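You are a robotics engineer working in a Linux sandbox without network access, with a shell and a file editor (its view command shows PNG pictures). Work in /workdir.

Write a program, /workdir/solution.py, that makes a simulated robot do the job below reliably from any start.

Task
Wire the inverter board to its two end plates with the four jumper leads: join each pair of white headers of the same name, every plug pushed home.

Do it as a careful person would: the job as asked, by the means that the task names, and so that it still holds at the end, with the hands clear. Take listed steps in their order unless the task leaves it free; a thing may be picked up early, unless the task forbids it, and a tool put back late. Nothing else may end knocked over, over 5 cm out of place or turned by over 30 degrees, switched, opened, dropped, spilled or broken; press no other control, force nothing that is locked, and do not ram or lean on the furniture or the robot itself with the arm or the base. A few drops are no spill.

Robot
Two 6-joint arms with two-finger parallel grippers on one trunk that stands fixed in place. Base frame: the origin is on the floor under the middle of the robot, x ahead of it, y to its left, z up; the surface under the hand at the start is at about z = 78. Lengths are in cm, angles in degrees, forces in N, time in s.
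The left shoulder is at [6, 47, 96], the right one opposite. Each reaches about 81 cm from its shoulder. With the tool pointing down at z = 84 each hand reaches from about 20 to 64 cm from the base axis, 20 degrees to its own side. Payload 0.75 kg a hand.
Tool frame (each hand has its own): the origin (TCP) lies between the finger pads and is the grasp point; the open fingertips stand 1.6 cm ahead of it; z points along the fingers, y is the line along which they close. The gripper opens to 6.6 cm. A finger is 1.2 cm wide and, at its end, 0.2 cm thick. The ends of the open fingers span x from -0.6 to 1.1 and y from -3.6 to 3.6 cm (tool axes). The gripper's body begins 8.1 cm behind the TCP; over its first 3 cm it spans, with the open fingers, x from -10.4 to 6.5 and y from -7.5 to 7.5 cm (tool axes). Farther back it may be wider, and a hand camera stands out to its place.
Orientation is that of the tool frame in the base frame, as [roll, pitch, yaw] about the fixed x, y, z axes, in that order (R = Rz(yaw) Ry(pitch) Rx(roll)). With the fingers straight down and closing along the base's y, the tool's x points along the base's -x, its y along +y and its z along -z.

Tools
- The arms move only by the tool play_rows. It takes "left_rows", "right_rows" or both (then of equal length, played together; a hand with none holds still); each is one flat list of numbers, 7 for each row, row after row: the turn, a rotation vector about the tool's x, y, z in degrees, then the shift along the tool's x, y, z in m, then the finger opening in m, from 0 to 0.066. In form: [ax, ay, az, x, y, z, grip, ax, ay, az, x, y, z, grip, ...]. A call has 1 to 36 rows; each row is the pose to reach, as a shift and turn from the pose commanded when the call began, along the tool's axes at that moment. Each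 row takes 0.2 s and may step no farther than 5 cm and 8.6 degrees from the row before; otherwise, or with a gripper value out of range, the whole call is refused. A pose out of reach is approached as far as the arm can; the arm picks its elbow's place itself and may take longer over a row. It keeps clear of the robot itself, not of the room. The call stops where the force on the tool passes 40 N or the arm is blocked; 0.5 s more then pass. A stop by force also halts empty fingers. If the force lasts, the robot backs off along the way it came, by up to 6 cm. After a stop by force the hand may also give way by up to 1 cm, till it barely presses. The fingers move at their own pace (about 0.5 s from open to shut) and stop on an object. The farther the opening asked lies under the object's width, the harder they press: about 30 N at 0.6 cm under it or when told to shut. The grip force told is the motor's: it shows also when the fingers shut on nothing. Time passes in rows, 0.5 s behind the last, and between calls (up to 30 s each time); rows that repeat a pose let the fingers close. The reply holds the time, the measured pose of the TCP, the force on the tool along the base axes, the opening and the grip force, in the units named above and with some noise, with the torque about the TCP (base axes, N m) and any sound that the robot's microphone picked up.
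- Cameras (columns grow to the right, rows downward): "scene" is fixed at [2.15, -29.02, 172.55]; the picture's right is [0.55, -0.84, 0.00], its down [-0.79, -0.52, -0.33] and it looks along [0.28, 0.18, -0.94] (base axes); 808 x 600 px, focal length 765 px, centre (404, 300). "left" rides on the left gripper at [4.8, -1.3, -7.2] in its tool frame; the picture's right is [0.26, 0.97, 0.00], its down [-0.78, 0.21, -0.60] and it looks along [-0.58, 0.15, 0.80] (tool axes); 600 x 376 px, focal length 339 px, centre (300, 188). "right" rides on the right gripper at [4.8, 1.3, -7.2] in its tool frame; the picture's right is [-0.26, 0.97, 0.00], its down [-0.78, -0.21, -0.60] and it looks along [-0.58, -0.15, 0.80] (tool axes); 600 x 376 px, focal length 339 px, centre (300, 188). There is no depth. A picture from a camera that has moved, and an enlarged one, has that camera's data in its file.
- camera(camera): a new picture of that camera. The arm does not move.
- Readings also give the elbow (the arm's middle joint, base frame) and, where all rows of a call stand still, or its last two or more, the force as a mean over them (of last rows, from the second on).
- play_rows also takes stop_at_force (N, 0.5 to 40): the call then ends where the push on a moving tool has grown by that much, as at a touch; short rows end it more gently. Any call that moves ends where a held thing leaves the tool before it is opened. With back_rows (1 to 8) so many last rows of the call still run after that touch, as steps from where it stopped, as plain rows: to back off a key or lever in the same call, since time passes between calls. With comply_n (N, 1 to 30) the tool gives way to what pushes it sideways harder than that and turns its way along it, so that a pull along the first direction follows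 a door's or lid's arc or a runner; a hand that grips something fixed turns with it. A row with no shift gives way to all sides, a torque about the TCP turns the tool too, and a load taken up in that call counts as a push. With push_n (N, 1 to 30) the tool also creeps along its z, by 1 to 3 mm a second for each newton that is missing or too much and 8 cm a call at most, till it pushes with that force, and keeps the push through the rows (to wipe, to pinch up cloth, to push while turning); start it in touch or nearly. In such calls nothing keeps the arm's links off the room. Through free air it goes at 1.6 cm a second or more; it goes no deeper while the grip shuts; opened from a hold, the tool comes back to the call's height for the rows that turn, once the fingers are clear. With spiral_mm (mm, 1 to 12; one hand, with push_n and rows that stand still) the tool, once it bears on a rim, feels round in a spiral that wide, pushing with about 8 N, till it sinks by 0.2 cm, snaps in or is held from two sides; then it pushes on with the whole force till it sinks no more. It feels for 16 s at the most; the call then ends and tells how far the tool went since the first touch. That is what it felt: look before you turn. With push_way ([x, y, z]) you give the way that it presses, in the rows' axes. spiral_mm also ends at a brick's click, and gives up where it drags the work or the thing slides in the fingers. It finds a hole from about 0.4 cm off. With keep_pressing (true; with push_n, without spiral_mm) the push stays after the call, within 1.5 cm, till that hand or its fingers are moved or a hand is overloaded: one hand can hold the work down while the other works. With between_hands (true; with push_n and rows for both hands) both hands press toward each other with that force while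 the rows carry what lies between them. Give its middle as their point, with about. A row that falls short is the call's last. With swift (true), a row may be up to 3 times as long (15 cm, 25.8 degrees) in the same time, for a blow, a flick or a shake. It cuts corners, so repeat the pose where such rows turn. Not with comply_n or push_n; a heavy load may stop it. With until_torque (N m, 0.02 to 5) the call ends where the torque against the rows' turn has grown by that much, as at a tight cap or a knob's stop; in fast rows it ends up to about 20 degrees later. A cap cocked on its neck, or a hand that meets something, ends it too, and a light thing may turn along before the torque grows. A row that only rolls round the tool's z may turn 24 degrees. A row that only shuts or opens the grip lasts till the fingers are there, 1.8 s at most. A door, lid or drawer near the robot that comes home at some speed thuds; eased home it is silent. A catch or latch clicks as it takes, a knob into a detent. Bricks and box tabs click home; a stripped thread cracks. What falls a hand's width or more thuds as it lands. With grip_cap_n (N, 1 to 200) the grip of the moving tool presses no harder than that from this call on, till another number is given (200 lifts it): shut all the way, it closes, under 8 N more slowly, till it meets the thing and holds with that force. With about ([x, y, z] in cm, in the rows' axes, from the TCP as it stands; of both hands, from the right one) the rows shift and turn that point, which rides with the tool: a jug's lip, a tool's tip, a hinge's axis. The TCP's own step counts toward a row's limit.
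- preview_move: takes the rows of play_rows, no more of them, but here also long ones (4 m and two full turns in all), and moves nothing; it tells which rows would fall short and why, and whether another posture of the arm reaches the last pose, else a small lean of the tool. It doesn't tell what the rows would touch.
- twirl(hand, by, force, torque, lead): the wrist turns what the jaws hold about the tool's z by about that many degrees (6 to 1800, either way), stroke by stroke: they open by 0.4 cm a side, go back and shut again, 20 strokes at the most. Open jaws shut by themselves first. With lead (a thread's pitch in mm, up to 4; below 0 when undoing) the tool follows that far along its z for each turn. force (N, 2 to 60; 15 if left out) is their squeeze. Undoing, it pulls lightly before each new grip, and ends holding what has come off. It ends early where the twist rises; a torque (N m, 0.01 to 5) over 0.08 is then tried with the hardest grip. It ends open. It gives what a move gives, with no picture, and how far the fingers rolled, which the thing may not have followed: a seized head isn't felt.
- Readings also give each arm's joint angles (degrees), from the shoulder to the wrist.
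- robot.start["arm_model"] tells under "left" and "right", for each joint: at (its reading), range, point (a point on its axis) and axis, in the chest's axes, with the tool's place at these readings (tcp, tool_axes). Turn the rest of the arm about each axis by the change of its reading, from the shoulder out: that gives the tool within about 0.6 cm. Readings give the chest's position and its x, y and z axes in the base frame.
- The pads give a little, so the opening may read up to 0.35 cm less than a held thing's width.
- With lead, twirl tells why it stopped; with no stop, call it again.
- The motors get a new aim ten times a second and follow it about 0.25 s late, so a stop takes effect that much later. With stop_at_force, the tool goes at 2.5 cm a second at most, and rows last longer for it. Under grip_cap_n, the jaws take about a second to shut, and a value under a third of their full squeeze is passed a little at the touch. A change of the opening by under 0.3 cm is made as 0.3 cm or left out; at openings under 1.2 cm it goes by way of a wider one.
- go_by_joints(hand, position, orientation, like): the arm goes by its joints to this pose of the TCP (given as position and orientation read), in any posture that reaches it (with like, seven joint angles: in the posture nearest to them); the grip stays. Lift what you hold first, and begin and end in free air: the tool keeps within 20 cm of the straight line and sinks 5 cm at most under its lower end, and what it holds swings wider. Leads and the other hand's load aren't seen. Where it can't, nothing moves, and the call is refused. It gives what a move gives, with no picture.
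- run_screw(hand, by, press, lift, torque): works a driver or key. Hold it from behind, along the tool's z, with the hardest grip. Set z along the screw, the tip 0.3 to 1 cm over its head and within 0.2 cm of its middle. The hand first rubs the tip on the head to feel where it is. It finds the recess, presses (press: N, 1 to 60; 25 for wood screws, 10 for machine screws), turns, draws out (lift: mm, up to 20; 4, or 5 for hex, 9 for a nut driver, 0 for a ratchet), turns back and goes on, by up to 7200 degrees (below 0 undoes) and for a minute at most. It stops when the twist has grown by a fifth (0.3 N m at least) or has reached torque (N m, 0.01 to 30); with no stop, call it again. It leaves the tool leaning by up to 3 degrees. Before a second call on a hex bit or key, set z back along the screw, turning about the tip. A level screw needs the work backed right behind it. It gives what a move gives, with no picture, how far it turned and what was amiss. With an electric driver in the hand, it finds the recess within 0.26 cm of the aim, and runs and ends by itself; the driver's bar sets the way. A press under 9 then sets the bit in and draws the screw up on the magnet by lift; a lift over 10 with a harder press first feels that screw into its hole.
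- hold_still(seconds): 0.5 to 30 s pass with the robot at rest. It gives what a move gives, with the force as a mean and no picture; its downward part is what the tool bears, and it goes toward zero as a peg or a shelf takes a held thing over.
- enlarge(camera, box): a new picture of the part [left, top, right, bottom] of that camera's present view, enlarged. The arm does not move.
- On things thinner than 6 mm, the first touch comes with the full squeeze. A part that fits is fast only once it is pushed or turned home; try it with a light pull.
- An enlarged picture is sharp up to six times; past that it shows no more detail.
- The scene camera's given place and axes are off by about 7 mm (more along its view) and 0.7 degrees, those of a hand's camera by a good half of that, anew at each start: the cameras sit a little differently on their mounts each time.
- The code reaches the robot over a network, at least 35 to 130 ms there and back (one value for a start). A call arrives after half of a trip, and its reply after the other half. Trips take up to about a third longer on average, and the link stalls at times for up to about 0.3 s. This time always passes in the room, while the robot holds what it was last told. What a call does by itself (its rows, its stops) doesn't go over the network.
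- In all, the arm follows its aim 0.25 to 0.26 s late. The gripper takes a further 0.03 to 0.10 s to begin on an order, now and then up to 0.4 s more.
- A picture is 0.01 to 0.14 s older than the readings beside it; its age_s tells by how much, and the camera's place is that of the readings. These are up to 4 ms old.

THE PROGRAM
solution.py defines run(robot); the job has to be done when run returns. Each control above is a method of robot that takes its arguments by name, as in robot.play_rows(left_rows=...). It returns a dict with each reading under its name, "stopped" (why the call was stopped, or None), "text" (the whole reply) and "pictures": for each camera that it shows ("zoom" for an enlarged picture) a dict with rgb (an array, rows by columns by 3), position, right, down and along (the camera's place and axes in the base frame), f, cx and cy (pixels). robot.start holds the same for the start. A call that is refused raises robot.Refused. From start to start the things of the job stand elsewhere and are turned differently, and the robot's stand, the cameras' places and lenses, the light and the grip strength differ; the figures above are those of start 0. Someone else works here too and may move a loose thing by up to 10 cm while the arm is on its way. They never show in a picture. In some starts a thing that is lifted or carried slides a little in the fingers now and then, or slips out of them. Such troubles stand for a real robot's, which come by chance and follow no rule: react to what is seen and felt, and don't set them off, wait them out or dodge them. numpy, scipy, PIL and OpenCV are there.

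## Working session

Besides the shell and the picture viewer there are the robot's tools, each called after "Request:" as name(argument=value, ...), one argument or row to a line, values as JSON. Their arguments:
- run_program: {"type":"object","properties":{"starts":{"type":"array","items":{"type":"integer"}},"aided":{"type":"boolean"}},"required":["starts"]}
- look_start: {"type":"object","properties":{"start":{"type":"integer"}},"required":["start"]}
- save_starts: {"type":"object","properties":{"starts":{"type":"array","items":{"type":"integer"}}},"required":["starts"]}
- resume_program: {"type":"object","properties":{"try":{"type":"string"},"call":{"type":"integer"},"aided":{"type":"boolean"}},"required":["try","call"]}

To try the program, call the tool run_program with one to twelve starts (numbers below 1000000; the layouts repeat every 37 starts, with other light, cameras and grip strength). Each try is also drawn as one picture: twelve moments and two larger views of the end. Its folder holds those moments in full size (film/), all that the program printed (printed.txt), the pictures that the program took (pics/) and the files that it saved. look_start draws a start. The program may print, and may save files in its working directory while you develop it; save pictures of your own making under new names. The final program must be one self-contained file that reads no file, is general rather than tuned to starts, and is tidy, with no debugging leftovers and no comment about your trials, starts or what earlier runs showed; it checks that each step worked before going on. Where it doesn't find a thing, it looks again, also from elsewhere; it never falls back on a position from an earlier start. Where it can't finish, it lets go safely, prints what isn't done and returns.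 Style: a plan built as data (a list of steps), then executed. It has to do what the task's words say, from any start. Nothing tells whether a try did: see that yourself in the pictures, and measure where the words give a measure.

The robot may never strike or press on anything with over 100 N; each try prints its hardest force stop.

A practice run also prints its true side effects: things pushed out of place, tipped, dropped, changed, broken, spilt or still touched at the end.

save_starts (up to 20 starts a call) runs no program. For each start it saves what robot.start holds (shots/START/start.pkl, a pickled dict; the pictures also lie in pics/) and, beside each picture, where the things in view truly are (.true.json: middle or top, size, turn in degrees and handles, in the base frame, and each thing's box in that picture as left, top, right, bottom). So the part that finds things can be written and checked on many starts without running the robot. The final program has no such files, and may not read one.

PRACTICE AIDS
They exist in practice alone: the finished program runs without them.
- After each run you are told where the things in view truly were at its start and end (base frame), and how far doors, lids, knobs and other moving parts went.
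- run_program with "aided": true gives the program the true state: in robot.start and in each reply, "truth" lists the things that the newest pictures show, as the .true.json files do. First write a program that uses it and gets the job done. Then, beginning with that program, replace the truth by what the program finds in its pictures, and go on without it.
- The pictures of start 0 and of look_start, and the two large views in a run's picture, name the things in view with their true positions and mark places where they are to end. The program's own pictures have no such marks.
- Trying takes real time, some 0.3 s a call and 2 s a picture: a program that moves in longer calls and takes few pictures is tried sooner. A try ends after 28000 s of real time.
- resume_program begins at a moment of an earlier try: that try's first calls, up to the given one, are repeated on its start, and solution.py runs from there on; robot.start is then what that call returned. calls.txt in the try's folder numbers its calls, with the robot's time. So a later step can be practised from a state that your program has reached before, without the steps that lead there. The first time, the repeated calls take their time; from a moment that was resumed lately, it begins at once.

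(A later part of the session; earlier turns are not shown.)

```bash
cd /workdir && cp -r src tmp/src_055 2>/dev/null; ls src; wc -l src/*; cat clean.py; cat build.sh
```

```text
10_base.py
20_arm.py
30_vision.py
35_shapes.py
40_hand.py
50_jig.py
55_leads.py
70_station.py
72_take.py
74_plug.py
76_ends.py
80_plan.py
90_dev.py
   105 src/10_base.py
   229 src/20_arm.py
   233 src/30_vision.py
    62 src/35_shapes.py
    83 src/40_hand.py
    75 src/50_jig.py
   192 src/55_leads.py
   162 src/70_station.py
   154 src/72_take.py
   294 src/74_plug.py
   167 src/76_ends.py
   102 src/80_plan.py
   101 src/90_dev.py
  1959 total
import glob,re,ast
src=''.join(open(f).read() for f in sorted(glob.glob('/workdir/src/[1-8]*.py')))
out=''.join(l for l in src.splitlines(True) if not l.lstrip().startswith('DBG(') and not l.rstrip().endswith('# dev'))
tree=ast.parse(out)
assert 'DBG' not in out
open('/workdir/solution.py','w').write(out)
# unused names
defs=[(n.name,n.lineno) for n in ast.walk(tree) if isinstance(n,(ast.FunctionDef,ast.ClassDef))]
stores=[(n.id,n.lineno) for n in ast.walk(tree) if isinstance(n,ast.Name) and isinstance(n.ctx,ast.Store)]+[(n.attr,n.lineno) for n in ast.walk(tree) if isinstance(n,ast.Attribute) and isinstance(n.ctx,ast.Store)]
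loads={n.id for n in ast.walk(tree) if isinstance(n,ast.Name) and isinstance(n.ctx,ast.Load)}|{n.attr for n in ast.walk(tree) if isinstance(n,ast.Attribute) and isinstance(n.ctx,ast.Load)}
print('unused',[(a,b) for a,b in defs+stores if a not in loads and a not in('_','__init__','run')])
for f in ast.walk(tree):
    if isinstance(f,ast.FunctionDef):
        L={n.id for n in ast.walk(f) if isinstance(n,ast.Name) and isinstance(n.ctx,ast.Load)}
        S={n.id for n in ast.walk(f) if isinstance(n,ast.Name) and isinstance(n.ctx,ast.Store)}|{a.arg for a in f.args.args}
        if S-L-{'_','self'}: print('local unused',f.name,S-L-{'_','self'})
import builtins
known={a for a,b in defs+stores}|set(dir(builtins))|{'np','cv2','Rotation','itertools','contextlib'}|{a.arg for f in ast.walk(tree) if isinstance(f,(ast.FunctionDef,ast.Lambda)) for a in f.args.args+([f.args.vararg] if f.args.vararg else [])}|{h.name for h in ast.walk(tree) if isinstance(h,ast.ExceptHandler)}
print('unknown',{n.id for n in ast.walk(tree) if isinstance(n,ast.Name)}-known)
print(len(out.splitlines()),'lines; long:',[i+1 for i,l in enumerate(out.splitlines()) if len(l)>130])
#!/bin/bash
cd /workdir; cat src/[1-8]*.py src/90_dev.py ${1:-exp.py} > solution.py
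```

```bash
cd /workdir && cat runs/055_start98/trace.txt | cut -c1-220 | head -150
```

```text
[7] jig 0.98 [41.81 -7.54 81.34  0.42  0.54  4.69]
[11] face 0.99 [39.58 -7.07 81.15 -0.66  0.64  4.86]
[11] votes [ 1.6  -1.98]
[18] jig 0.91 [39.03 -6.32 82.08  3.02 -1.   -0.16]
[22] face 0.99 [37.36 -6.54 81.46  3.9   1.49 -0.28]
[22] votes [ 1.79 -0.36]
[30] jig 0.90 [41.67 -6.05 80.94  0.81 -0.35  4.64]
[30] leads 6 [(array([-8., 17.]), 2, 0.8, 0), (array([-6., 11.]), 2, 0.73, 0), (array([-10., -20.]), 1, 0.0, 0), (array([ -4., -15.]), 1, 0.0, 0)]
[30] options [(5.41, array([-16.35,  11.17]), False), (1.84, array([-1.47, 24.96]), False), (5.03, array([-6.73,  0.83]), False), (1.86, array([-7.71, 21.38]), False)]
[30] grasp 0.85 26 0
[32] fingers 0.92 [ 0.3  -0.01 -0.75 -0.06 -0.25  0.14]
[33] plug 0.92 [ 0.99  1.72  0.39  0.54  1.62 -1.43]
[33] grasp 0.05 26 0
[35] plug 0.95 [-0.05 -0.02 -0.15  0.21  0.63 -0.54]
[38] plug 0.97 [-0.03  0.    0.    0.1   0.38 -0.02]
[38] landed [-0.01  0.05 -0.07]
[39] grip 0.96 25.3
[40] held 0.97 [ 0.07  0.04 -0.13  0.08  0.91 -0.32]
[46] held 0.90 [-0.    0.    0.   -0.28  0.26  0.24]
[47] header 0.94 [ 0.56 -0.36  0.56 -2.88 -1.4  -1.04]
[50] header 0.97 [ 0.08 -0.15 -0.07 -0.32  0.89 -0.25]
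[52] tip [-0.08  0.05  0.61] [-6.2   9.04  0.39] 0.94 25 [-3.6  8.3  3.8]
[54] tip [-0.04 -0.   -0.06] [-6.07  8.56  0.03] 0.95 25 [-5.2  9.9  5.7]
[57] tip [-0.03 -0.01 -0.2 ] [-5.8   9.72  0.31] 0.95 24 [-8.  13.7 12.5]
[59] tip [-0.04 -0.   -0.29] [-0.12  2.27  0.23] 0.86 23 [-6.  11.2 10.9]
[61] tip [-0.06 -0.01 -0.46] [0.85 2.47 0.91] 0.89 22 [-9.7 14.9 18.8]
[61] pushed 4 False 0.8 1.17 False
[63] tip [-0.06 -0.01 -0.48] [0.64 3.19 0.26] 0.9 22 [-5.8  1.9 17.4]
[63] pushed 9 False 0.78 1.82 True
[69] tip [-0.08 -0.01 -0.85] [-0.41  3.77  0.16] 0.88 22 [-0.7  3.9 18.9]
[69] pushed 14 True 0.33 2.52 False
[74] seat 0.89 [-0.03  0.04 -0.    0.04  1.59  0.17] 0.05 0.91 [ 93.71 197.08 206.51]
[77] jig 0.94 [39.25 -6.72 80.94 -0.9  -0.18  4.58] [0 1 2 3 6]
[78] ends [(array([34.33, -2.12, 79.34]), array([-0.4 , -0.57, -0.72]), array([-0.91,  0.32,  0.26]), 0.9)] [-4.53  5.   -1.51]
[78] grasp 0.68 55 8
[80] plug 0.89 [ 0.92  0.06 -0.16  1.06  0.88 -1.61]
[80] grasp -0.17 55 8
[82] plug 0.88 [ 0.01 -0.1  -0.05 -0.36 -0.   -0.12]
[85] plug 0.83 [ 0.02 -0.05 -0.04 -0.13  0.02  0.  ]
[85] landed [-0.07 -0.01 -0.07]
[86] grip 0.96 25.0
[87] held 0.85 [ 0.01 -0.04 -0.07  3.    0.36  0.19]
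[90] held 0.80 [ 0.06 -0.01 -0.02  0.12  0.6  -0.41]
[91] header 0.95 [ 0.04 -0.1   0.08 -0.82  0.58  2.01]
[94] header 0.97 [ 0.01 -0.14  0.01  0.08  0.06  0.09]
[96] mating 0.89 [-0.02  0.04  0.1  -2.38  1.29 -0.83]
[96] tip [-0.23  0.24  0.26] [-3.28 10.37  1.09] 0.95 53 [-6.5 12.3  2.2]
[98] tip [-0.12  0.   -0.  ] [-5.22  9.67  0.68] 0.95 52 [  7.8 -16.9  -3.4]
[100] tip [-0.11  0.    0.01] [-5.68  8.87  0.35] 0.94 52 [  7.3 -12.    0.4]
[103] tip [-0.02 -0.   -0.18] [-5.73  9.45  0.44] 0.95 52 [-8.3 14.   8.9]
[105] tip [ 0.01  0.01 -0.28] [ 0.19  0.15 -0.02] 0.94 52 [-5.4 10.6  8.5]
[107] tip [ 0.04  0.01 -0.42] [ 1.67  0.21 -0.38] 0.96 51 [-4.8  5.1 16.3]
[107] pushed 4 False 0.95 0.09 False
[109] tip [ 0.05  0.   -0.44] [ 1.35  0.18 -0.21] 0.95 50 [-0.4 -3.2 15.4]
[109] pushed 9 False 0.92 0.14 True
[115] mating 0.79 [ 0.02 -0.01 -0.05  0.72 -0.07 -0.17]
[115] tip [ 0.04  0.   -0.89] [-0.31 -0.05  0.2 ] 0.93 50 [-1.5  5.2 15.6]
[115] pushed 14 True 0.43 0.19 False
[120] seat 0.96 [-0.    0.07  0.03 -0.18  0.01 -0.12] 0.01 0.85 [ 76.78 165.3  163.13]
[128] jig 0.82 [41.64 -6.   80.98  0.83 -0.35  4.68]
[128] leads 4 [(array([-12.,  11.]), 2, 0.82, 0), (array([-10., -20.]), 1, 0.0, 0), (array([ -4., -15.]), 1, 0.0, 0)]
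[128] options [(0.84, array([-16.82,  20.8 ]), False), (6.78, array([-7.75,  1.84]), False)]
[128] grasp 0.01 42 0
[130] plug 0.75 [ 0.59  1.86 -0.11 -1.59 -1.38 -3.17]
[130] grasp -0.8 42 0
[132] plug 0.88 [-0.2  -0.09 -0.1   0.41  0.29 -0.25]
[135] plug 0.89 [-0.   -0.01  0.03  0.05 -0.01  0.04]
[135] landed [ 0.29  0.03 -0.39]
[137] plug 0.90 [ 0.    0.01 -0.02  0.03  0.05 -0.01]
[137] landed [ 0.3   0.03 -0.36]
[139] plug 0.91 [ 0.01  0.01  0.02  0.   -0.04  0.03]
[139] landed [ 0.28  0.03 -0.38]
[141] plug 0.90 [-0.02 -0.02 -0.01  0.01  0.02  0.02]
[141] landed [ 0.31  0.04 -0.36]
[142] grip 0.07 25.3
first_end ('left', 1): the plug is not in the fingers
[142] TROUBLE the plug is not in the fingers
[153] jig 0.85 [41.02 -5.76 80.96  0.96 -0.16  4.62]
[153] leads 7 [(array([-12.,  12.]), 2, 0.82, 0), (array([-10., -20.]), 2, 0.73, 0), (array([ -3., -15.]), 2, 0.51, 0)]
[153] options [(5.8, array([-16.84,  20.94]), False), (4.89, array([-16.84,  20.94]), True), (7.09, array([-7.5,  2.3]), False)]
[153] grasp 0.0 15 0
[157] renew 1.38 2.17 [-0.17  1.12 -0.28  0.53 -0.59  1.06]
[159] plug 0.85 [ 0.43  2.04  0.42 -0.03 -0.37 -2.34]
[159] grasp -0.8 15 0
[161] plug 0.93 [-0.06 -0.09 -0.2   0.29  0.12 -0.15]
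[164] plug 0.94 [-0.07  0.   -0.04  0.19  1.26  0.24]
[164] landed [ 0.2  -0.13 -0.18]
[166] plug 0.89 [ 0.04 -0.    0.01  0.04  0.89 -0.18]
[166] landed [ 0.21 -0.13 -0.21]
[168] plug 0.92 [ 0.02 -0.02 -0.04 -0.25 -2.18 -0.18]
[168] landed [ 0.13 -0.09 -0.23]
[170] plug 0.95 [-0.03  0.01  0.04  0.23  1.41  0.36]
[170] landed [ 0.18 -0.12 -0.18]
[171] grip 0.96 24.8
[185] jig 0.85 [40.98 -5.78 80.95  1.02  0.02  4.63]
[185] leads 8 [(array([-10.,  18.]), 2, 0.8, 0), (array([-10., -20.]), 2, 0.74, 0), (array([ -4., -15.]), 2, 0.62, 0)]
[185] options [(5.41, array([-8.41,  7.39]), False), (0.57, array([-11.  ,  27.97]), False)]
[185] grasp 0.0 42 0
[187] plug 0.80 [ 1.15  2.36  0.26 -1.    1.33 -2.69]
[187] grasp -0.78 42 0
[189] plug 0.92 [-0.14 -0.05 -0.18  0.52  0.04 -0.62]
[192] plug 0.94 [-0.02 -0.01 -0.06  0.01  0.01 -0.03]
[192] landed [-0.06 -0.07 -0.02]
[193] grip 0.95 24.9
[194] held 0.91 [-0.05 -0.07  0.    0.49  0.73 -0.1 ]
[200] held 0.80 [ 0.04  0.    0.02 -0.46  3.39 -0.02]
[201] header 0.93 [ 0.48  0.26  0.49 -1.76 -0.02 -0.38]
[204] header 0.92 [ 0.08 -0.18 -0.01 -0.25  0.51 -0.04]
[206] tip [-0.06 -0.21  0.65] [-6.14  9.26  0.54] 0.96 38 [-5.8  9.8  3. ]
[208] tip [-0.12 -0.35  0.03] [-6.51  9.27  0.61] 0.95 38 [-1.   5.6  6.8]
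[213] tip [-0.19 -0.16  0.44] [-6.56  9.34  0.9 ] 0.95 38 [  5.3 -12.7  -6.6]
[215] tip [-0.16 -0.09  0.45] [-6.28  9.12  0.74] 0.95 38 [  5.8 -12.6  -6.4]
[217] tip [-0.13 -0.18  0.  ] [-6.44  9.12  0.4 ] 0.95 38 [-3.1  4.1  7.5]
[220] mating 0.92 [ 0.04  0.03 -0.02 -2.2   2.6  -1.77]
[220] tip [ 0.07 -0.01 -0.01] [-3.49 11.46  2.07] 0.95 35 [-3.2  2.  12.5]
[222] mating 0.90 [ 0.06  0.   -0.01 -0.5   3.23  0.39]
[222] tip [ 0.03 -0.01 -0.14] [-5.42 12.38  0.22] 0.95 32 [-0.3 -3.1  3.2]
[224] tip [-0.06 -0.01 -0.22] [0.6  1.74 0.95] 0.95 31 [-8.4 15.1 11.5]
[226] mating 0.95 [ 0.09  0.01 -0.04 -0.65  6.13  0.89]
[226] tip [-0.06 -0.01 -0.44] [ 1.44  5.36 -0.08] 0.9 24 [-6.1  7.6 17.5]
[226] pushed 4 False 0.79 0.88 False
[228] tip [-0.08 -0.01 -0.76] [-0.11  4.36 -0.09] 0.9 24 [-2.6  4.6 18.4]
[228] pushed 9 True 0.42 3.12 False
[230] tip [-0.07 -0.01 -0.86] [0.04 3.31 0.19] 0.86 25 [-7.  19.6 26.1]
[230] pushed 14 True 0.33 3.73 False
[235] seat 0.89 [-0.04  0.06  0.02 -0.02  1.69  0.07] 0.04 0.81 [ 94.63 200.5  206.58]
[238] jig 0.97 [38.9  -6.68 80.82 -0.86 -0.11  4.66] [1 2 3 4 5 6 7]
[239] ends [(array([37.26, -7.57, 80.01]), array([-0.1 , -0.75, -0.65]), array([-0.97, -0.07,  0.22]), 0.94)] [-1.71 -0.75 -0.82]
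[239] grasp 0.25 48 8
[241] plug 0.91 [ 0.77  0.12 -0.47  1.33 -0.05 -1.08]
[241] grasp -0.55 48 8
[243] plug 0.90 [-0.02 -0.03  0.05 -0.15  0.11 -0.3 ]
[246] plug 0.91 [ 0.03 -0.02  0.04 -0.04  0.49 -0.  ]
[246] landed [-0.04 -0.22 -0.  ]
[247] grip 0.96 25.3
[248] held 0.85 [ 0.05 -0.24 -0.19  2.52  0.57  0.31]
[251] held 0.77 [-0.    0.    0.   -0.06 -0.02 -0.02]
[252] header 0.93 [-0.13 -0.04  0.04 -1.31  0.25  1.39]
[255] header 0.95 [ 0.05 -0.05  0.04  0.02  0.45  0.05]
[257] mating 0.78 [ 0.03 -0.   -0.01 -0.15  0.07 -0.23]
[257] tip [-0.27 -0.15  0.62] [-5.71  9.44  0.64] 0.94 47 [-6.8 15.9  2.8]
[259] tip [-0.18 -0.36  0.04] [-5.7   9.13  0.51] 0.95 47 [-1.7  1.3  7.6]
[264] tip [-0.28 -0.22  0.18] [-5.57  9.64  0.83] 0.95 47 [  8.9 -21.3  -4.8]
[266] tip [-0.26 -0.15  0.06] [-5.51  9.57  0.87] 0.95 47 [  9.2 -21.3  -5. ]
[268] tip [-0.26 -0.14  0.08] [-5.46  9.6   0.87] 0.95 47 [  8.9 -19.7  -4.3]
[270] tip [-0.27 -0.12  0.05] [-5.4   9.58  0.92] 0.95 47 [  7.9 -19.6  -5. ]
[272] tip [-0.18 -0.27  0.03] [-6.09  9.06  0.68] 0.95 47 [  6.9 -17.   -0.5]
[275] tip [ 0.   -0.2   0.03] [-5.9   9.28  0.72] 0.95 47 [-0.7  0.9  5.6]
[278] tip [ 0.03 -0.36  0.04] [-6.09  9.08  0.89] 0.95 47 [-3.3  6.6  5.2]
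[283] tip [-0.15 -0.1   0.17] [-5.97  9.31  0.92] 0.96 47 [  9.2 -21.   -5.5]
```

```bash
cd /workdir && for s in 81 86; do echo == $s; grep -n -i -E "stop|force|block" runs/055_start$s/calls.txt | cut -c1-260 | head -8; grep -n -i -E "stop|TROUBLE" runs/055_start$s/trace.txt | head; done; ls runs/055_start81 | head -20
```

```text
== 81
== 86
calls.txt
dbg_007_jig.jpg
dbg_011_face.jpg
dbg_018_jig.jpg
dbg_022_face.jpg
dbg_031_jig.jpg
dbg_031_leads.jpg
dbg_033_fingers.jpg
dbg_034_plug.jpg
dbg_036_plug.jpg
dbg_039_plug.jpg
dbg_041_held.jpg
dbg_047_held.jpg
dbg_048_header.jpg
dbg_051_header.jpg
dbg_053_mating.jpg
dbg_055_mating.jpg
dbg_057_mating.jpg
dbg_059_mating.jpg
dbg_062_mating.jpg
```

```bash
cd /workdir && python3 clean.py && sed -n 1,620p solution.py
```

```text
unused [('survey', 1771)]
unknown set()
1831 lines; long: [1410, 1546]
"""Wire the inverter board to its two end plates with the four jumper leads.

Each hand works by its own camera on the four headers of its side. It reads their labels, takes a loose lead by one
plug, stands the other plug up in front of the jig, pushes the first plug home and then fetches and pushes the second.
The arms are soft and their readings are off, so every grip and every entry is steered by what the camera sees.
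Lengths are in cm, forces in N, and poses are 4x4 matrices.
"""
import contextlib
import itertools

import cv2
import numpy as np
from scipy.spatial.transform import Rotation

X, Y, Z = np.eye(3)
BENCH = 78.0            # height of the bench top
OPEN = 6.6              # widest finger opening


# ---------------------------------------------------------------- geometry

def unit(v):
    v = np.asarray(v, float)
    return v / np.linalg.norm(v, axis=-1, keepdims=True)


def frame(axes=np.eye(3), origin=(0, 0, 0)):
    """A 4x4 pose from its axes (columns) and its origin."""
    T = np.eye(4)
    T[:3, :3], T[:3, 3] = axes, origin
    return T


def shift(v):
    return frame(origin=v)


def turn(axis, degrees):
    return frame(Rotation.from_rotvec(unit(axis) * np.radians(degrees)).as_matrix())


def turn_about(point, axis, degrees):
    return shift(point) @ turn(axis, degrees) @ shift(-np.asarray(point))


def inverse(T):
    return frame(T[:3, :3].T, -T[:3, :3].T @ T[:3, 3])


def place(T, points):
    return np.asarray(points, float) @ T[:3, :3].T + T[:3, 3]


def rotvec(R):
    return Rotation.from_matrix(R[:3, :3]).as_rotvec()


def nudge(T, step):
    """T moved by step[:3] and turned about its own origin by step[3:] (base axes, radians)."""
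    return frame(Rotation.from_rotvec(step[3:6]).as_matrix() @ T[:3, :3], T[:3, 3] + step[:3])


def offset(A, B):
    """The step that nudges pose A onto pose B."""
    return np.r_[B[:3, 3] - A[:3, 3], rotvec(B[:3, :3] @ A[:3, :3].T)]


def gap(A, B):
    """Distance (cm) and angle (degrees) between two poses."""
    step = offset(A, B)
    return np.linalg.norm(step[:3]), np.degrees(np.linalg.norm(step[3:]))


def axes_from(x, z):
    """Right-handed axes with the given z and an x as near to the given one as may be."""
    z = unit(z)
    y = unit(np.cross(z, x))
    return np.c_[np.cross(y, z), y, z]


# ---------------------------------------------------------------- what may go wrong

class Trouble(Exception):
    """A step did not work."""


class Stopped(Trouble):
    """A move was cut short."""


class Astray(Trouble):
    """The free plug of a lead that is in at one end cannot be taken where it is."""


class Covered(Trouble):
    """A lead has to wait for one that lies on it."""


@contextlib.contextmanager
def troubles_only(robot):
    """Treat a refused call, or a picture that cannot be worked out, like any other trouble."""
    try:
        yield
    except (robot.Refused, ValueError, cv2.error) as error:
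        raise Trouble(str(error)) from error


# ---------------------------------------------------------------- arms

class Chain:
    """Kinematics of one arm, from the robot's own arm model."""
    JOINTS = [0, 1, 3, 4, 5, 6]
    WEIGHT = np.array([1, 1, 1, 15, 15, 15.0])

    def __init__(self, start, side):
        model = start['arm_model'][side]
        chest = frame(np.array(start['chest axes']).T, start['chest position'])
        self.rest = np.radians(model['at'])[self.JOINTS]
        self.limits = np.radians(model['range'])[self.JOINTS]
        self.limits[4, 0] = np.radians(1)       # the wrist stays bent to one side
        self.points = place(chest, model['point'])[self.JOINTS]
        self.axes = unit(np.array(model['axis'])[self.JOINTS] @ chest[:3, :3].T)
        tool_axes = Rotation.from_matrix(np.array(model['tool_axes']).T).as_matrix()
        self.tool = chest @ frame(tool_axes, model['tcp'])

    def forward(self, q):
        """Tool pose and Jacobian at joint angles q."""
        T, points, axes = np.eye(4), [], []
        turns = Rotation.from_rotvec(self.axes * (q - self.rest)[:, None]).as_matrix()
        for point, axis, R in zip(self.points, self.axes, turns):
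            points.append(place(T, point))
            axes.append(T[:3, :3] @ axis)
            T = T @ frame(R, point - R @ point)
        T = T @ self.tool
        return T, np.vstack([np.cross(axes, T[:3, 3] - np.array(points)).T, np.transpose(axes)])

    def pose(self, q):
        return self.forward(q)[0]

    def solve(self, T, q):
        """Joint angles near q that give tool pose T, or None."""
        for _ in range(40):
            now, J = self.forward(q)
            error, J = offset(now, T) * self.WEIGHT, J * self.WEIGHT[:, None]
            if np.linalg.norm(error) < 1e-3:
                return q
            step = np.linalg.solve(J.T @ J + 0.05 * np.eye(6), J.T @ error)
            q = q + step / max(1.0, np.abs(step).max() / 0.4)
        return None

    def margin(self, q):
        """Degrees left to the nearest joint limit."""
        return np.degrees(np.minimum(q - self.limits[:, 0], self.limits[:, 1] - q).min())

    def posture(self, T):
        """The usual posture (elbow up, wrist not flipped) for tool pose T, or None."""
        wrist = place(T, [0, 0, -20]) - self.points[0]
        heading = np.arctan2(wrist[1], wrist[0]) * self.axes[0, 2]
        for roll in (0.0, -1.5, 1.5):
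            q = self.solve(T, np.array([heading, 0.6, 1.6, roll, 1.0, 0.0]))
            if q is None:
                continue
            q = (q + np.pi) % (2 * np.pi) - np.pi
            if q[4] < 0:
                q[3:] = (np.array([q[3] + np.pi, -q[4], q[5] + np.pi]) + np.pi) % (2 * np.pi) - np.pi
            if self.margin(q) > 0:
                return q
        return None

    def carry(self, q, point, target):
        """q with its first three joints changed so that a point of the tool lies at target."""
        q = q.copy()
        for _ in range(20):
            T, J = self.forward(q)
            lever = T[:3, :3] @ point
            error = target - T[:3, 3] - lever
            if np.linalg.norm(error) < 1e-3:
                break
            J = J[:3, :3] + np.cross(J[3:, :3].T, lever).T
            q[:3] += np.linalg.solve(J.T @ J + 0.5 * np.eye(3), J.T @ error)
        return q


class Arm:
    """One arm: its readings, and moves that allow for its soft, sticky joints."""
    TRAIL = np.radians([0.18, 0.7, 0.4, 0.2, 0.3, 0.3])     # how far a joint stops short of its aim
    STIFFNESS = np.array([62, 260, 280, 55, 115, 15.0])     # N m for each radian between a joint and its aim
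    TIP = np.array([0.25, 0.0, 1.3])                        # the point that paths are laid out for

    def __init__(self, robot, side):
        self.robot, self.side = robot, side
        self.sign = 1 if side == 'left' else -1
        self.chain = Chain(robot.start, side)
        self.read(robot.start)
        self.aim = self.q.copy()        # the joint angles last asked for
        self.unsure = False             # whether the robot may have changed its aim by itself
        self.grip = min(self.width, OPEN)

    def read(self, reply):
        """Take over the readings of a reply."""
        side = self.side
        self.reply = reply
        self.pose = frame(Rotation.from_euler('xyz', reply[side + '_orientation'], degrees=True).as_matrix(),
                          reply[side + '_position'])
        self.width = reply[side + '_grip_width']
        self.force = np.array(reply[side + '_contact_force'])
        rough = np.radians(reply[side + '_joint angles'])[Chain.JOINTS]
        fine = self.chain.solve(self.pose, rough)
        self.q = fine if fine is not None and np.abs(fine - rough).max() < 0.02 else rough
        return reply

    def heard(self, sound):
        """Whether the last move made this sound."""
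        return any(line.startswith('heard') and sound in line for line in self.reply['text'].splitlines())

    def play(self, path, grip=None):
        """Run through a list of joint aims."""
        if grip is not None:
            self.grip = grip
        for first in range(0, len(path), 36):
            part = path[first:first + 36]
            back = inverse(self.chain.pose(self.aim))
            rows = []
            for q in part:
                step = back @ self.chain.pose(q)
                rows += [*np.degrees(rotvec(step)), *step[:3, 3] / 100, self.grip / 100]
            reply = self.read(self.robot.play_rows(**{self.side + '_rows': [float(v) for v in rows]}))
            self.aim = part[-1].copy()
            if reply['stopped']:
                self.aim, self.unsure = self.q.copy(), True
                raise Stopped(f'the {self.side} arm was stopped')
        return reply

    def renew_aim(self):
        """In free air, where the arm is not where it was sent: swing it to and fro to find the robot's own aim."""
        distance, angle = gap(self.pose, self.chain.pose(self.aim))
        if self.unsure or distance > 1.2 or angle > 2.5:
            middle, trails = self.aim, []
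            for swing in -1, 1, -1:
                self.play([middle + swing * 1.6 * self.TRAIL] * 2)
                trails.append(self.aim - self.q)
            self.aim, self.unsure = self.aim - np.mean(trails[1:], 0), False
            self.play([middle] * 2)

    def wait(self, seconds):
        self.read(self.robot.hold_still(seconds=seconds))

    def spaced(self, path, pace):
        """A path from the present aim, cut into rows of at most pace cm."""
        rows, last = [], self.aim
        for q in path:
            distance, angle = gap(self.chain.pose(last), self.chain.pose(q))
            count = int(np.ceil(max(distance / pace, angle / min(7.0, 4 * pace),
                                    np.degrees(np.abs(q - last).max()) / 10, 1e-6)))
            rows += list(np.linspace(last, q, count + 1)[1:])
            last = q
        return rows

    def leading(self, q, since):
        """The aim that brings the joints to q when they come from since."""
        return q + self.TRAIL * np.clip((q - since) / np.radians(0.2), -1, 1)

    def route(self, via, q_end):
        """Joint path on which the fingertips follow the points via, then go to posture q_end."""
        points = np.array([place(self.pose, self.TIP), *via, place(self.chain.pose(q_end), self.TIP)])
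        lengths = np.r_[0, np.cumsum(np.linalg.norm(np.diff(points, axis=0), axis=1) + 1e-3)]
        count = int(max(lengths[-1] / 2.5, np.degrees(np.abs(q_end - self.q).max()) / 6)) + 1
        path = []
        for share in np.linspace(0, 1, count + 1)[1:-1]:
            target = [np.interp(share * lengths[-1], lengths, column) for column in points.T]
            path.append(self.chain.carry(self.q + share * (q_end - self.q), self.TIP, target))
        return path + [q_end]

    def go(self, T, via=(), grip=None, pace=3.0):
        """Move the tool to pose T; the wrist turns evenly on the way."""
        near = gap(self.pose, T)[1] < 15
        q_end = self.chain.solve(T, self.q) if near else self.chain.posture(T)
        if q_end is None or self.chain.margin(q_end) < 1:
            raise Trouble(f'the {self.side} hand cannot reach {np.round(T[:3, 3], 1)}')
        path = self.route(via, q_end)
        path[-1] = self.leading(q_end, path[-2] if len(path) > 1 else self.q)
        return self.play(self.spaced(path, pace), grip)

    def land(self, T, start):
        """Come slowly from pose start to pose T, aiming off by what the first half of the way has shown."""
        half = nudge(start, offset(start, T) / 2)
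        self.go(half, pace=0.5)
        self.go(shift(0.7 * offset(self.pose, half)[:3]) @ T, pace=0.3)

    def bear(self, T, force, point, rows=4):
        """Aim at pose T, which is near, and beyond it so far that a point of the tool pushes with this force."""
        start = self.pose @ shift(point)
        step = offset(start, T @ shift(point))
        path = [self.q]
        for share in np.arange(1, rows + 1) / rows:
            path.append(self.chain.solve(nudge(start, share * step) @ shift(-point), path[-1]))
            if path[-1] is None or self.chain.margin(path[-1]) < 0:
                raise Trouble(f'the {self.side} hand cannot reach {np.round(T[:3, 3], 1)}')
        J = self.chain.forward(path[-1])[1]
        torques = (J[:3] + np.cross(J[3:].T, T[:3, :3] @ point).T).T @ force / 100
        beyond = self.leading(path[-1], self.q) - path[-1] + torques / self.STIFFNESS
        aims = np.array(path[1:]) + np.linspace(self.aim - self.q, beyond, rows + 1)[1:]
        self.unsure |= self.chain.margin(aims[-1]) < 1
        return self.play(self.spaced(aims, 2.0) + [aims[-1]] * 2)

    def relax(self):
        """Stop pushing: aim at where the joints are."""
        for _ in range(2):
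            self.play(self.spaced([self.q], 1.0) + [self.q])

    def reach(self, T):
        """Degrees to spare in the joints at tool pose T; below zero when it is out of reach."""
        q = self.chain.posture(T)
        return -1.0 if q is None else self.chain.margin(q)

    def swing(self, T):
        """The most degrees that a joint has to turn to bring the tool to pose T."""
        q = self.chain.posture(T)
        return np.inf if q is None else np.degrees(np.abs(q - self.q).max())

    def winds(self, A, B):
        """Whether the wrist has to roll the long way round between two tool poses."""
        a, b = self.chain.posture(A), self.chain.posture(B)
        return a is not None and b is not None and abs(np.degrees(b - a)[[3, 5]].sum()) > 220

    def set_grip(self, width):
        """Move the fingers; where they meet something fixed, the hand gives way and they go on."""
        for _ in range(2):
            try:
                return self.play([self.aim] * 3, width)
            except Stopped:
                pass
        return self.play([self.aim] * 3, width)


# ---------------------------------------------------------------- fitting shapes to pictures

WHITE, BRIGHT, GREEN = 0, 1, 2      # channels: the least and the greatest of the three colours, and green
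BORDER = 150                        # the farthest that an outline is slid, in pixels


class View:
    """A picture with its camera. What is found in it is in the base frame as that hand reads it."""

    def __init__(self, picture):
        self.rgb = np.asarray(picture['rgb'], np.float32)
        axes = np.array([picture['right'], picture['down'], picture['along']], float).T
        self.pose = frame(Rotation.from_matrix(axes).as_matrix(), picture['position'])
        self.eye = self.pose[:3, 3]
        self.f = float(picture['f'])
        self.centre = np.array([picture['cx'], picture['cy']], float)
        self.size = np.array(self.rgb.shape[1::-1])
        smooth = cv2.GaussianBlur(self.rgb, (0, 0), 0.7)
        self.channels = [smooth.min(2), smooth.max(2), smooth[..., 1].copy()]
        self.hidden = np.zeros(self.rgb.shape[:2], np.uint8)
        self.slopes = {}

    def local(self, points):
        return (np.asarray(points, float) - self.eye) @ self.pose[:3, :3]

    def pixels(self, points):
        p = self.local(points)
        return self.centre + self.f * p[..., :2] / np.maximum(p[..., 2:], 0.3)

    def rays(self, pixels):
        flat = (np.asarray(pixels, float) - self.centre) / self.f
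        return unit(np.concatenate([flat, np.ones_like(flat[..., :1])], -1)) @ self.pose[:3, :3].T

    def on_level(self, pixels, height):
        rays = self.rays(pixels)
        return self.eye + rays * (height - self.eye[2]) / np.minimum(rays[..., 2:], -1e-3)

    def scale(self, point):
        """Pixels per cm at a point."""
        return self.f / max(self.local(point)[2], 0.3)

    def hide(self, corners, margin=3):
        """Mark the part of the picture that a convex body covers."""
        hull = cv2.convexHull(np.clip(self.pixels(corners), -2e4, 2e4).astype(np.int32))
        cv2.fillConvexPoly(self.hidden, hull, 1)
        cv2.polylines(self.hidden, [hull], True, 1, 2 * margin)

    def shows(self, pixels, border=3):
        inside = np.all((pixels > border) & (pixels < self.size - border), -1)
        u = np.clip(pixels, 0, self.size - 1).astype(int)
        return inside & (self.hidden[u[..., 1], u[..., 0]] == 0)

    def slope(self, channel, blur):
        """The channel's gradient, squashed to a length under one, with an empty border."""
        if (channel, blur) not in self.slopes:
            image = cv2.GaussianBlur(self.channels[channel], (0, 0), blur)
            g = np.dstack([cv2.Sobel(image, -1, 1, 0, scale=1 / 8), cv2.Sobel(image, -1, 0, 1, scale=1 / 8)])
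            g /= np.linalg.norm(g, axis=2, keepdims=True) + 8 / blur
            g[self.hidden > 0] = 0
            self.slopes[channel, blur] = np.pad(g, ((BORDER, BORDER), (BORDER, BORDER), (0, 0)))
        return self.slopes[channel, blur]


def lookup(image, pixels):
    u = (pixels - 0.5).astype(np.float32)
    return cv2.remap(image, u[..., 0], u[..., 1], cv2.INTER_LINEAR, borderMode=cv2.BORDER_REPLICATE)


class Part:
    """A convex piece of a shape, lighter (sign 1) or darker (-1) than what lies round it."""

    def __init__(self, name, corners, channel=WHITE, sign=1, facing=None, behind=(), keep=None):
        self.name, self.corners = name, np.array(corners, float)
        self.channel, self.sign, self.facing, self.behind, self.keep = channel, sign, facing, behind, keep


def moved(shape, T, tag):
    """A copy of a shape at pose T, with its parts' names tagged."""
    return [Part((tag, part.name), place(T, part.corners), part.channel, part.sign,
                 None if part.facing is None else T[:3, :3] @ part.facing, [(tag, name) for name in part.behind])
            for part in shape]


def block(x, y, z, bevel=0.0):
    """Corners of a box with bevelled edges, given its three ranges."""
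    corners = []
    for ends in itertools.product((0, 1), repeat=3):
        corner = np.array([span[end] for span, end in zip((x, y, z), ends)], float)
        inward = bevel * (1 - 2 * np.array(ends))
        corners += [corner + inward * (1 - axis) for axis in np.eye(3)] if bevel else [corner]
    return np.array(corners)


def outside(hull, pixels, margin):
    """Which pixels lie farther than margin outside a convex polygon."""
    edges = np.roll(hull, -1, 0) - hull
    normals = edges[:, ::-1] * [1, -1] / (np.linalg.norm(edges, axis=1, keepdims=True) + 1e-9)
    normals *= np.sign(np.sum(normals * (hull - hull.mean(0)), 1, keepdims=True))
    return np.max(np.sum((pixels[:, None] - hull) * normals, 2), 1) > margin


class Outline:
    """Points on the edges that a shape at pose T shows in a view, with their light-to-dark normals."""

    def __init__(self, view, shape, T, spacing=4.0):
        hulls, rows = {}, [np.zeros((0, 7))]
        for part in shape:
            world = place(T, part.corners)
            flat = view.pixels(world)
            if view.local(world)[:, 2].min() < 1.5 or (flat.max(0) < 0).any() or (flat.min(0) > view.size).any():
                continue
            if part.facing is not None and unit(view.eye - world[0]) @ T[:3, :3] @ part.facing < 0.12:
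                continue
            order = cv2.convexHull(flat.astype(np.float32), returnPoints=False).ravel()
            hulls[part.name] = part.corners[order], flat[order]
        for index, part in enumerate(shape):
            if part.name not in hulls:
                continue
            corners, flat = hulls[part.name]
            along = np.roll(flat, -1, 0) - flat
            lengths = np.linalg.norm(along, axis=1)
            counts = np.where(lengths > 4, np.clip(lengths // spacing, 1, 60), 0).astype(int)
            edge = np.repeat(np.arange(len(flat)), counts)
            if not len(edge):
                continue
            share = np.concatenate([(np.arange(n) + 0.75) / (n + 0.5) for n in counts])[:, None]
            points = corners[edge] + share * (np.roll(corners, -1, 0) - corners)[edge]
            normals = along[edge, ::-1] * [1, -1] / lengths[edge, None]
            normals *= part.sign * np.sign(np.sum(normals * (flat[edge] - flat.mean(0)), 1, keepdims=True))
            pixels = view.pixels(place(T, points))
            good = view.shows(pixels)
            for name in part.behind:
                if name in hulls:
                    good &= outside(hulls[name][1], pixels, 1.5)
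            if part.keep:
                good &= part.keep(points)
            rows.append(np.c_[points, normals, np.full((len(edge), 2), [part.channel, index])][good])
        table = np.vstack(rows)
        self.view, self.points, self.normals = view, table[:, :3], table[:, 3:5]
        self.channel, self.part = table[:, 5].astype(int), table[:, 6].astype(int)
        self.pixels = view.pixels(place(T, self.points))

    def measure(self, reach):
        """For each point, how far along its normal the picture's edge lies (nan where there is none)."""
        if not len(self.points):
            return np.zeros(0)
        steps = np.arange(-reach - 1.5, reach + 1.51, 0.5)
        line = self.pixels[:, None] + self.normals[:, None] * steps[:, None]
        side = self.normals[:, None, ::-1] * [1, -1]
        profile = np.zeros(line.shape[:2])
        for channel in np.unique(self.channel):
            rows = self.channel == channel
            profile[rows] = sum(lookup(self.view.channels[channel], line[rows] + k * side[rows]) for k in (-1.5, 0, 1.5)) / 3
        drop, steps = (profile[:, :-4] - profile[:, 4:]) / 2, steps[2:-2]
        before, here, after = drop[:, :-2], drop[:, 1:-1], drop[:, 2:]
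        merit = np.where((here >= before) & (here > after) & (here > 2.0), np.sqrt(np.abs(here)), 0)
        merit = merit * np.exp(-0.5 * (steps[1:-1] / reach) ** 2)
        best = np.arange(len(drop)), merit.argmax(1)
        fine = 0.25 * (before[best] - after[best]) / np.minimum(before[best] - 2 * here[best] + after[best], -1e-6)
        return np.where(merit[best] > 0, steps[1:-1][best[1]] + fine, np.nan)

    def slide(self, reach, blur):
        """The shift in the picture that best lays the outline on edges, and how well (0 to 1)."""
        reach = int(reach)
        total = np.zeros((2 * reach + 1, 2 * reach + 1), np.float32)
        for channel in np.unique(self.channel):
            slope = self.view.slope(channel, blur)
            rows = self.channel == channel
            for (u, v), normal in zip(self.pixels[rows].astype(int) + BORDER - reach, self.normals[rows].astype(np.float32)):
                total += np.maximum(-slope[v:v + 2 * reach + 1, u:u + 2 * reach + 1] @ normal, 0) ** 2
        v, u = np.unravel_index(total.argmax(), total.shape)
        return np.array([u - reach, v - reach], float), total[v, u] / (len(self.points) + 10)


class Fit:
    """A pose found by fit(), with the share of each part's outline that lies on edges."""

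    def __init__(self, pose, shape, parts, hits):
        self.pose = pose
        self.score = hits.sum() / (len(hits) + 5)
        self.merit = 3 * hits.sum() - 2 * len(hits)
        self.parts = {shape[i].name: hits[parts == i].mean() for i in np.unique(parts)}

    def support(self, name, unseen=0.0):
        return self.parts.get(name, unseen)


def fit(views, shape, T, sigma, reaches, prior=None, axes=np.eye(3)):
    """Move a shape from pose T onto the edges in the views.

    reaches are the search widths (cm) of the rounds; sigma (cm, degrees; along axes) ties the pose to prior.
    """
    prior = T if prior is None else prior
    sigma = np.r_[np.ones(3) * sigma[0], np.radians(np.ones(3) * sigma[1])]
    tie = np.kron(np.eye(2), axes.T) / sigma[:, None]
    bloom = 0.0     # pixels by which light things spread over their edges
    for reach in reaches:
        seen = []
        for view in views:
            outline = Outline(view, shape, T)
            width = max(2.0, reach * view.scale(T[:3, 3]))
            found = outline.measure(width)
            good = np.isfinite(found)
            edges = outline.pixels[good] + outline.normals[good] * found[good, None]
            seen.append((view, outline.points[good], outline.normals[good], edges, max(0.5, width / 4)))
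        for _ in range(4):
            rows, wants = [np.c_[tie, np.zeros(6)], np.eye(7)[6:] / 0.3], [tie @ offset(T, prior), [-bloom / 0.3]]
            for view, points, normals, edges, noise in seen:
                world = place(T, points)
                p = view.local(world)
                pull = np.c_[normals, -np.sum(normals * p[:, :2], 1) / p[:, 2]] * view.f / p[:, 2:] @ view.pose[:3, :3].T
                miss = np.sum((edges - view.pixels(world)) * normals, 1) - bloom
                weight = 1 / (1 + (miss / noise / 1.5) ** 2) / (2 * noise)
                rows.append(np.c_[pull, np.cross(world - T[:3, 3], pull), np.ones(len(p))] * weight[:, None])
                wants.append(miss * weight)
            A = np.vstack(rows)
            step = np.linalg.solve(A.T @ A, A.T @ np.concatenate(wants))
            T, bloom = nudge(T, step), bloom + step[6]
    outlines = [Outline(view, shape, T) for view in views]
    hits = np.concatenate([np.abs(outline.measure(2.5) - bloom) < 1.0 for outline in outlines])
    return Fit(T, shape, np.concatenate([outline.part for outline in outlines]), hits)


def seek(view, shape, poses, reach, keep=1, blur=1.5):
    """The best few of these poses, each first slid across the view by up to reach cm."""
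    ranked = []
    for T in poses:
        scale = view.scale(T[:3, 3])
        move, merit = Outline(view, shape, T, 4 * blur).slide(min(reach * scale, BORDER), blur)
        ranked.append((merit, shift(view.pose[:3, :2] @ move / scale) @ T))
    return [T for _, T in sorted(ranked, key=lambda entry: -entry[0])[:keep]]


# ---------------------------------------------------------------- the parts' shapes

# A plug's x is its key side (the one with the stripe and the rib), its z points to its tip.
NOSE_TIP = np.array([0, 0, 0.978])
PIVOT = np.array([0, 0, -0.8])                              # about where it turns between the fingers
PLUG_BODY = block((-0.426, 0.426), (-0.538, 0.538), (-0.978, 0.098), 0.06)
PLUG_NOSE = np.vstack([block((-0.313, 0.313), (-0.47, 0.47), (0.098, 0.88)),
                       block((-0.313, 0.313), (-0.4, 0.4), (0.88, 0.978))])
STRIPE = block((0.437, 0.437), (-0.183, 0.183), (-0.91, 0.044))
PLUG = [Part('body', PLUG_BODY, behind=['nose']), Part('nose', PLUG_NOSE, behind=['body']),
        Part('stripe', STRIPE, sign=-1, facing=X)]
STUB = [[0.13 * np.cos(a), 0.13 * np.sin(a), z] for a in np.arange(8) * np.pi / 4 for z in (-2.2, -0.978)]
WIRED_PLUG = PLUG + [Part('wire', STUB, GREEN, -1, behind=['body'], keep=lambda p: np.abs(p[:, 2] + 1.6) < 0.55)]
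WIRE = 19.0                                                 # length of a lead between its plugs

# The jig's z is up and its x points away from the robot; its origin is on the line of the headers' mouths.
SLOTS = np.array([18.0, 14.0, 8.0, 4.0, -4.0, -8.0, -14.0, -18.0])
RIM = 2.4                                                   # height of the mouths over the bench
HEADER = block((-0.614, 0.484), (-0.644, 0.644), (-1.015, 0.0), 0.02)
LABEL = block((-2.477, -1.471), (-1.5, 1.5), (-1.8, -1.8))
SEATED = frame(np.diag([-1.0, 1.0, -1.0]), [0, 0, 0.1])     # a plug that is home, in its header's frame


def socketed(height):
    """A plug that stands so high over its seat, with the header round it."""
    header = place(inverse(SEATED), HEADER - height * Z)
    return [Part('body', PLUG_BODY, behind=['header']), Part('header', header, behind=['body']), PLUG[2]]


def jig_shape(origin, plugged=()):
    """Headers, labels and the plugs that are in, with the point y = origin as their origin."""
    parts = []
    for slot, y in enumerate(SLOTS - origin):
        parts += [Part(('header', slot), HEADER + y * Y, behind=[('plug', slot)]),
                  Part(('label', slot), LABEL + y * Y, BRIGHT)]
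        if slot in plugged:
            parts.append(Part(('plug', slot), place(SEATED, PLUG_BODY) + y * Y, behind=[('header', slot)]))
    return parts


def finger_corners(width, side, length):
    """The last length cm of one finger, in the tool frame."""
    return [[x, side * (width / 2 + y), 1.6 - back] for back in (0, length)
            for x in (-0.25 - 0.354 * back, 0.75 + 0.188 * back) for y in (0.095 * back, 0.166 + 0.454 * back)]


def finger_shape(width):
    return [Part(side, finger_corners(width, side, 2.0), BRIGHT, -1, keep=lambda p: p[:, 2] > -0.35) for side in (1, -1)]


# Outer points of the gripper without its fingertips: fingers, rail, camera, mount and wrist.
GRIPPER = np.vstack([finger_corners(2.2, 1, 3.0)[4:], finger_corners(2.2, -1, 3.0)[4:],
```

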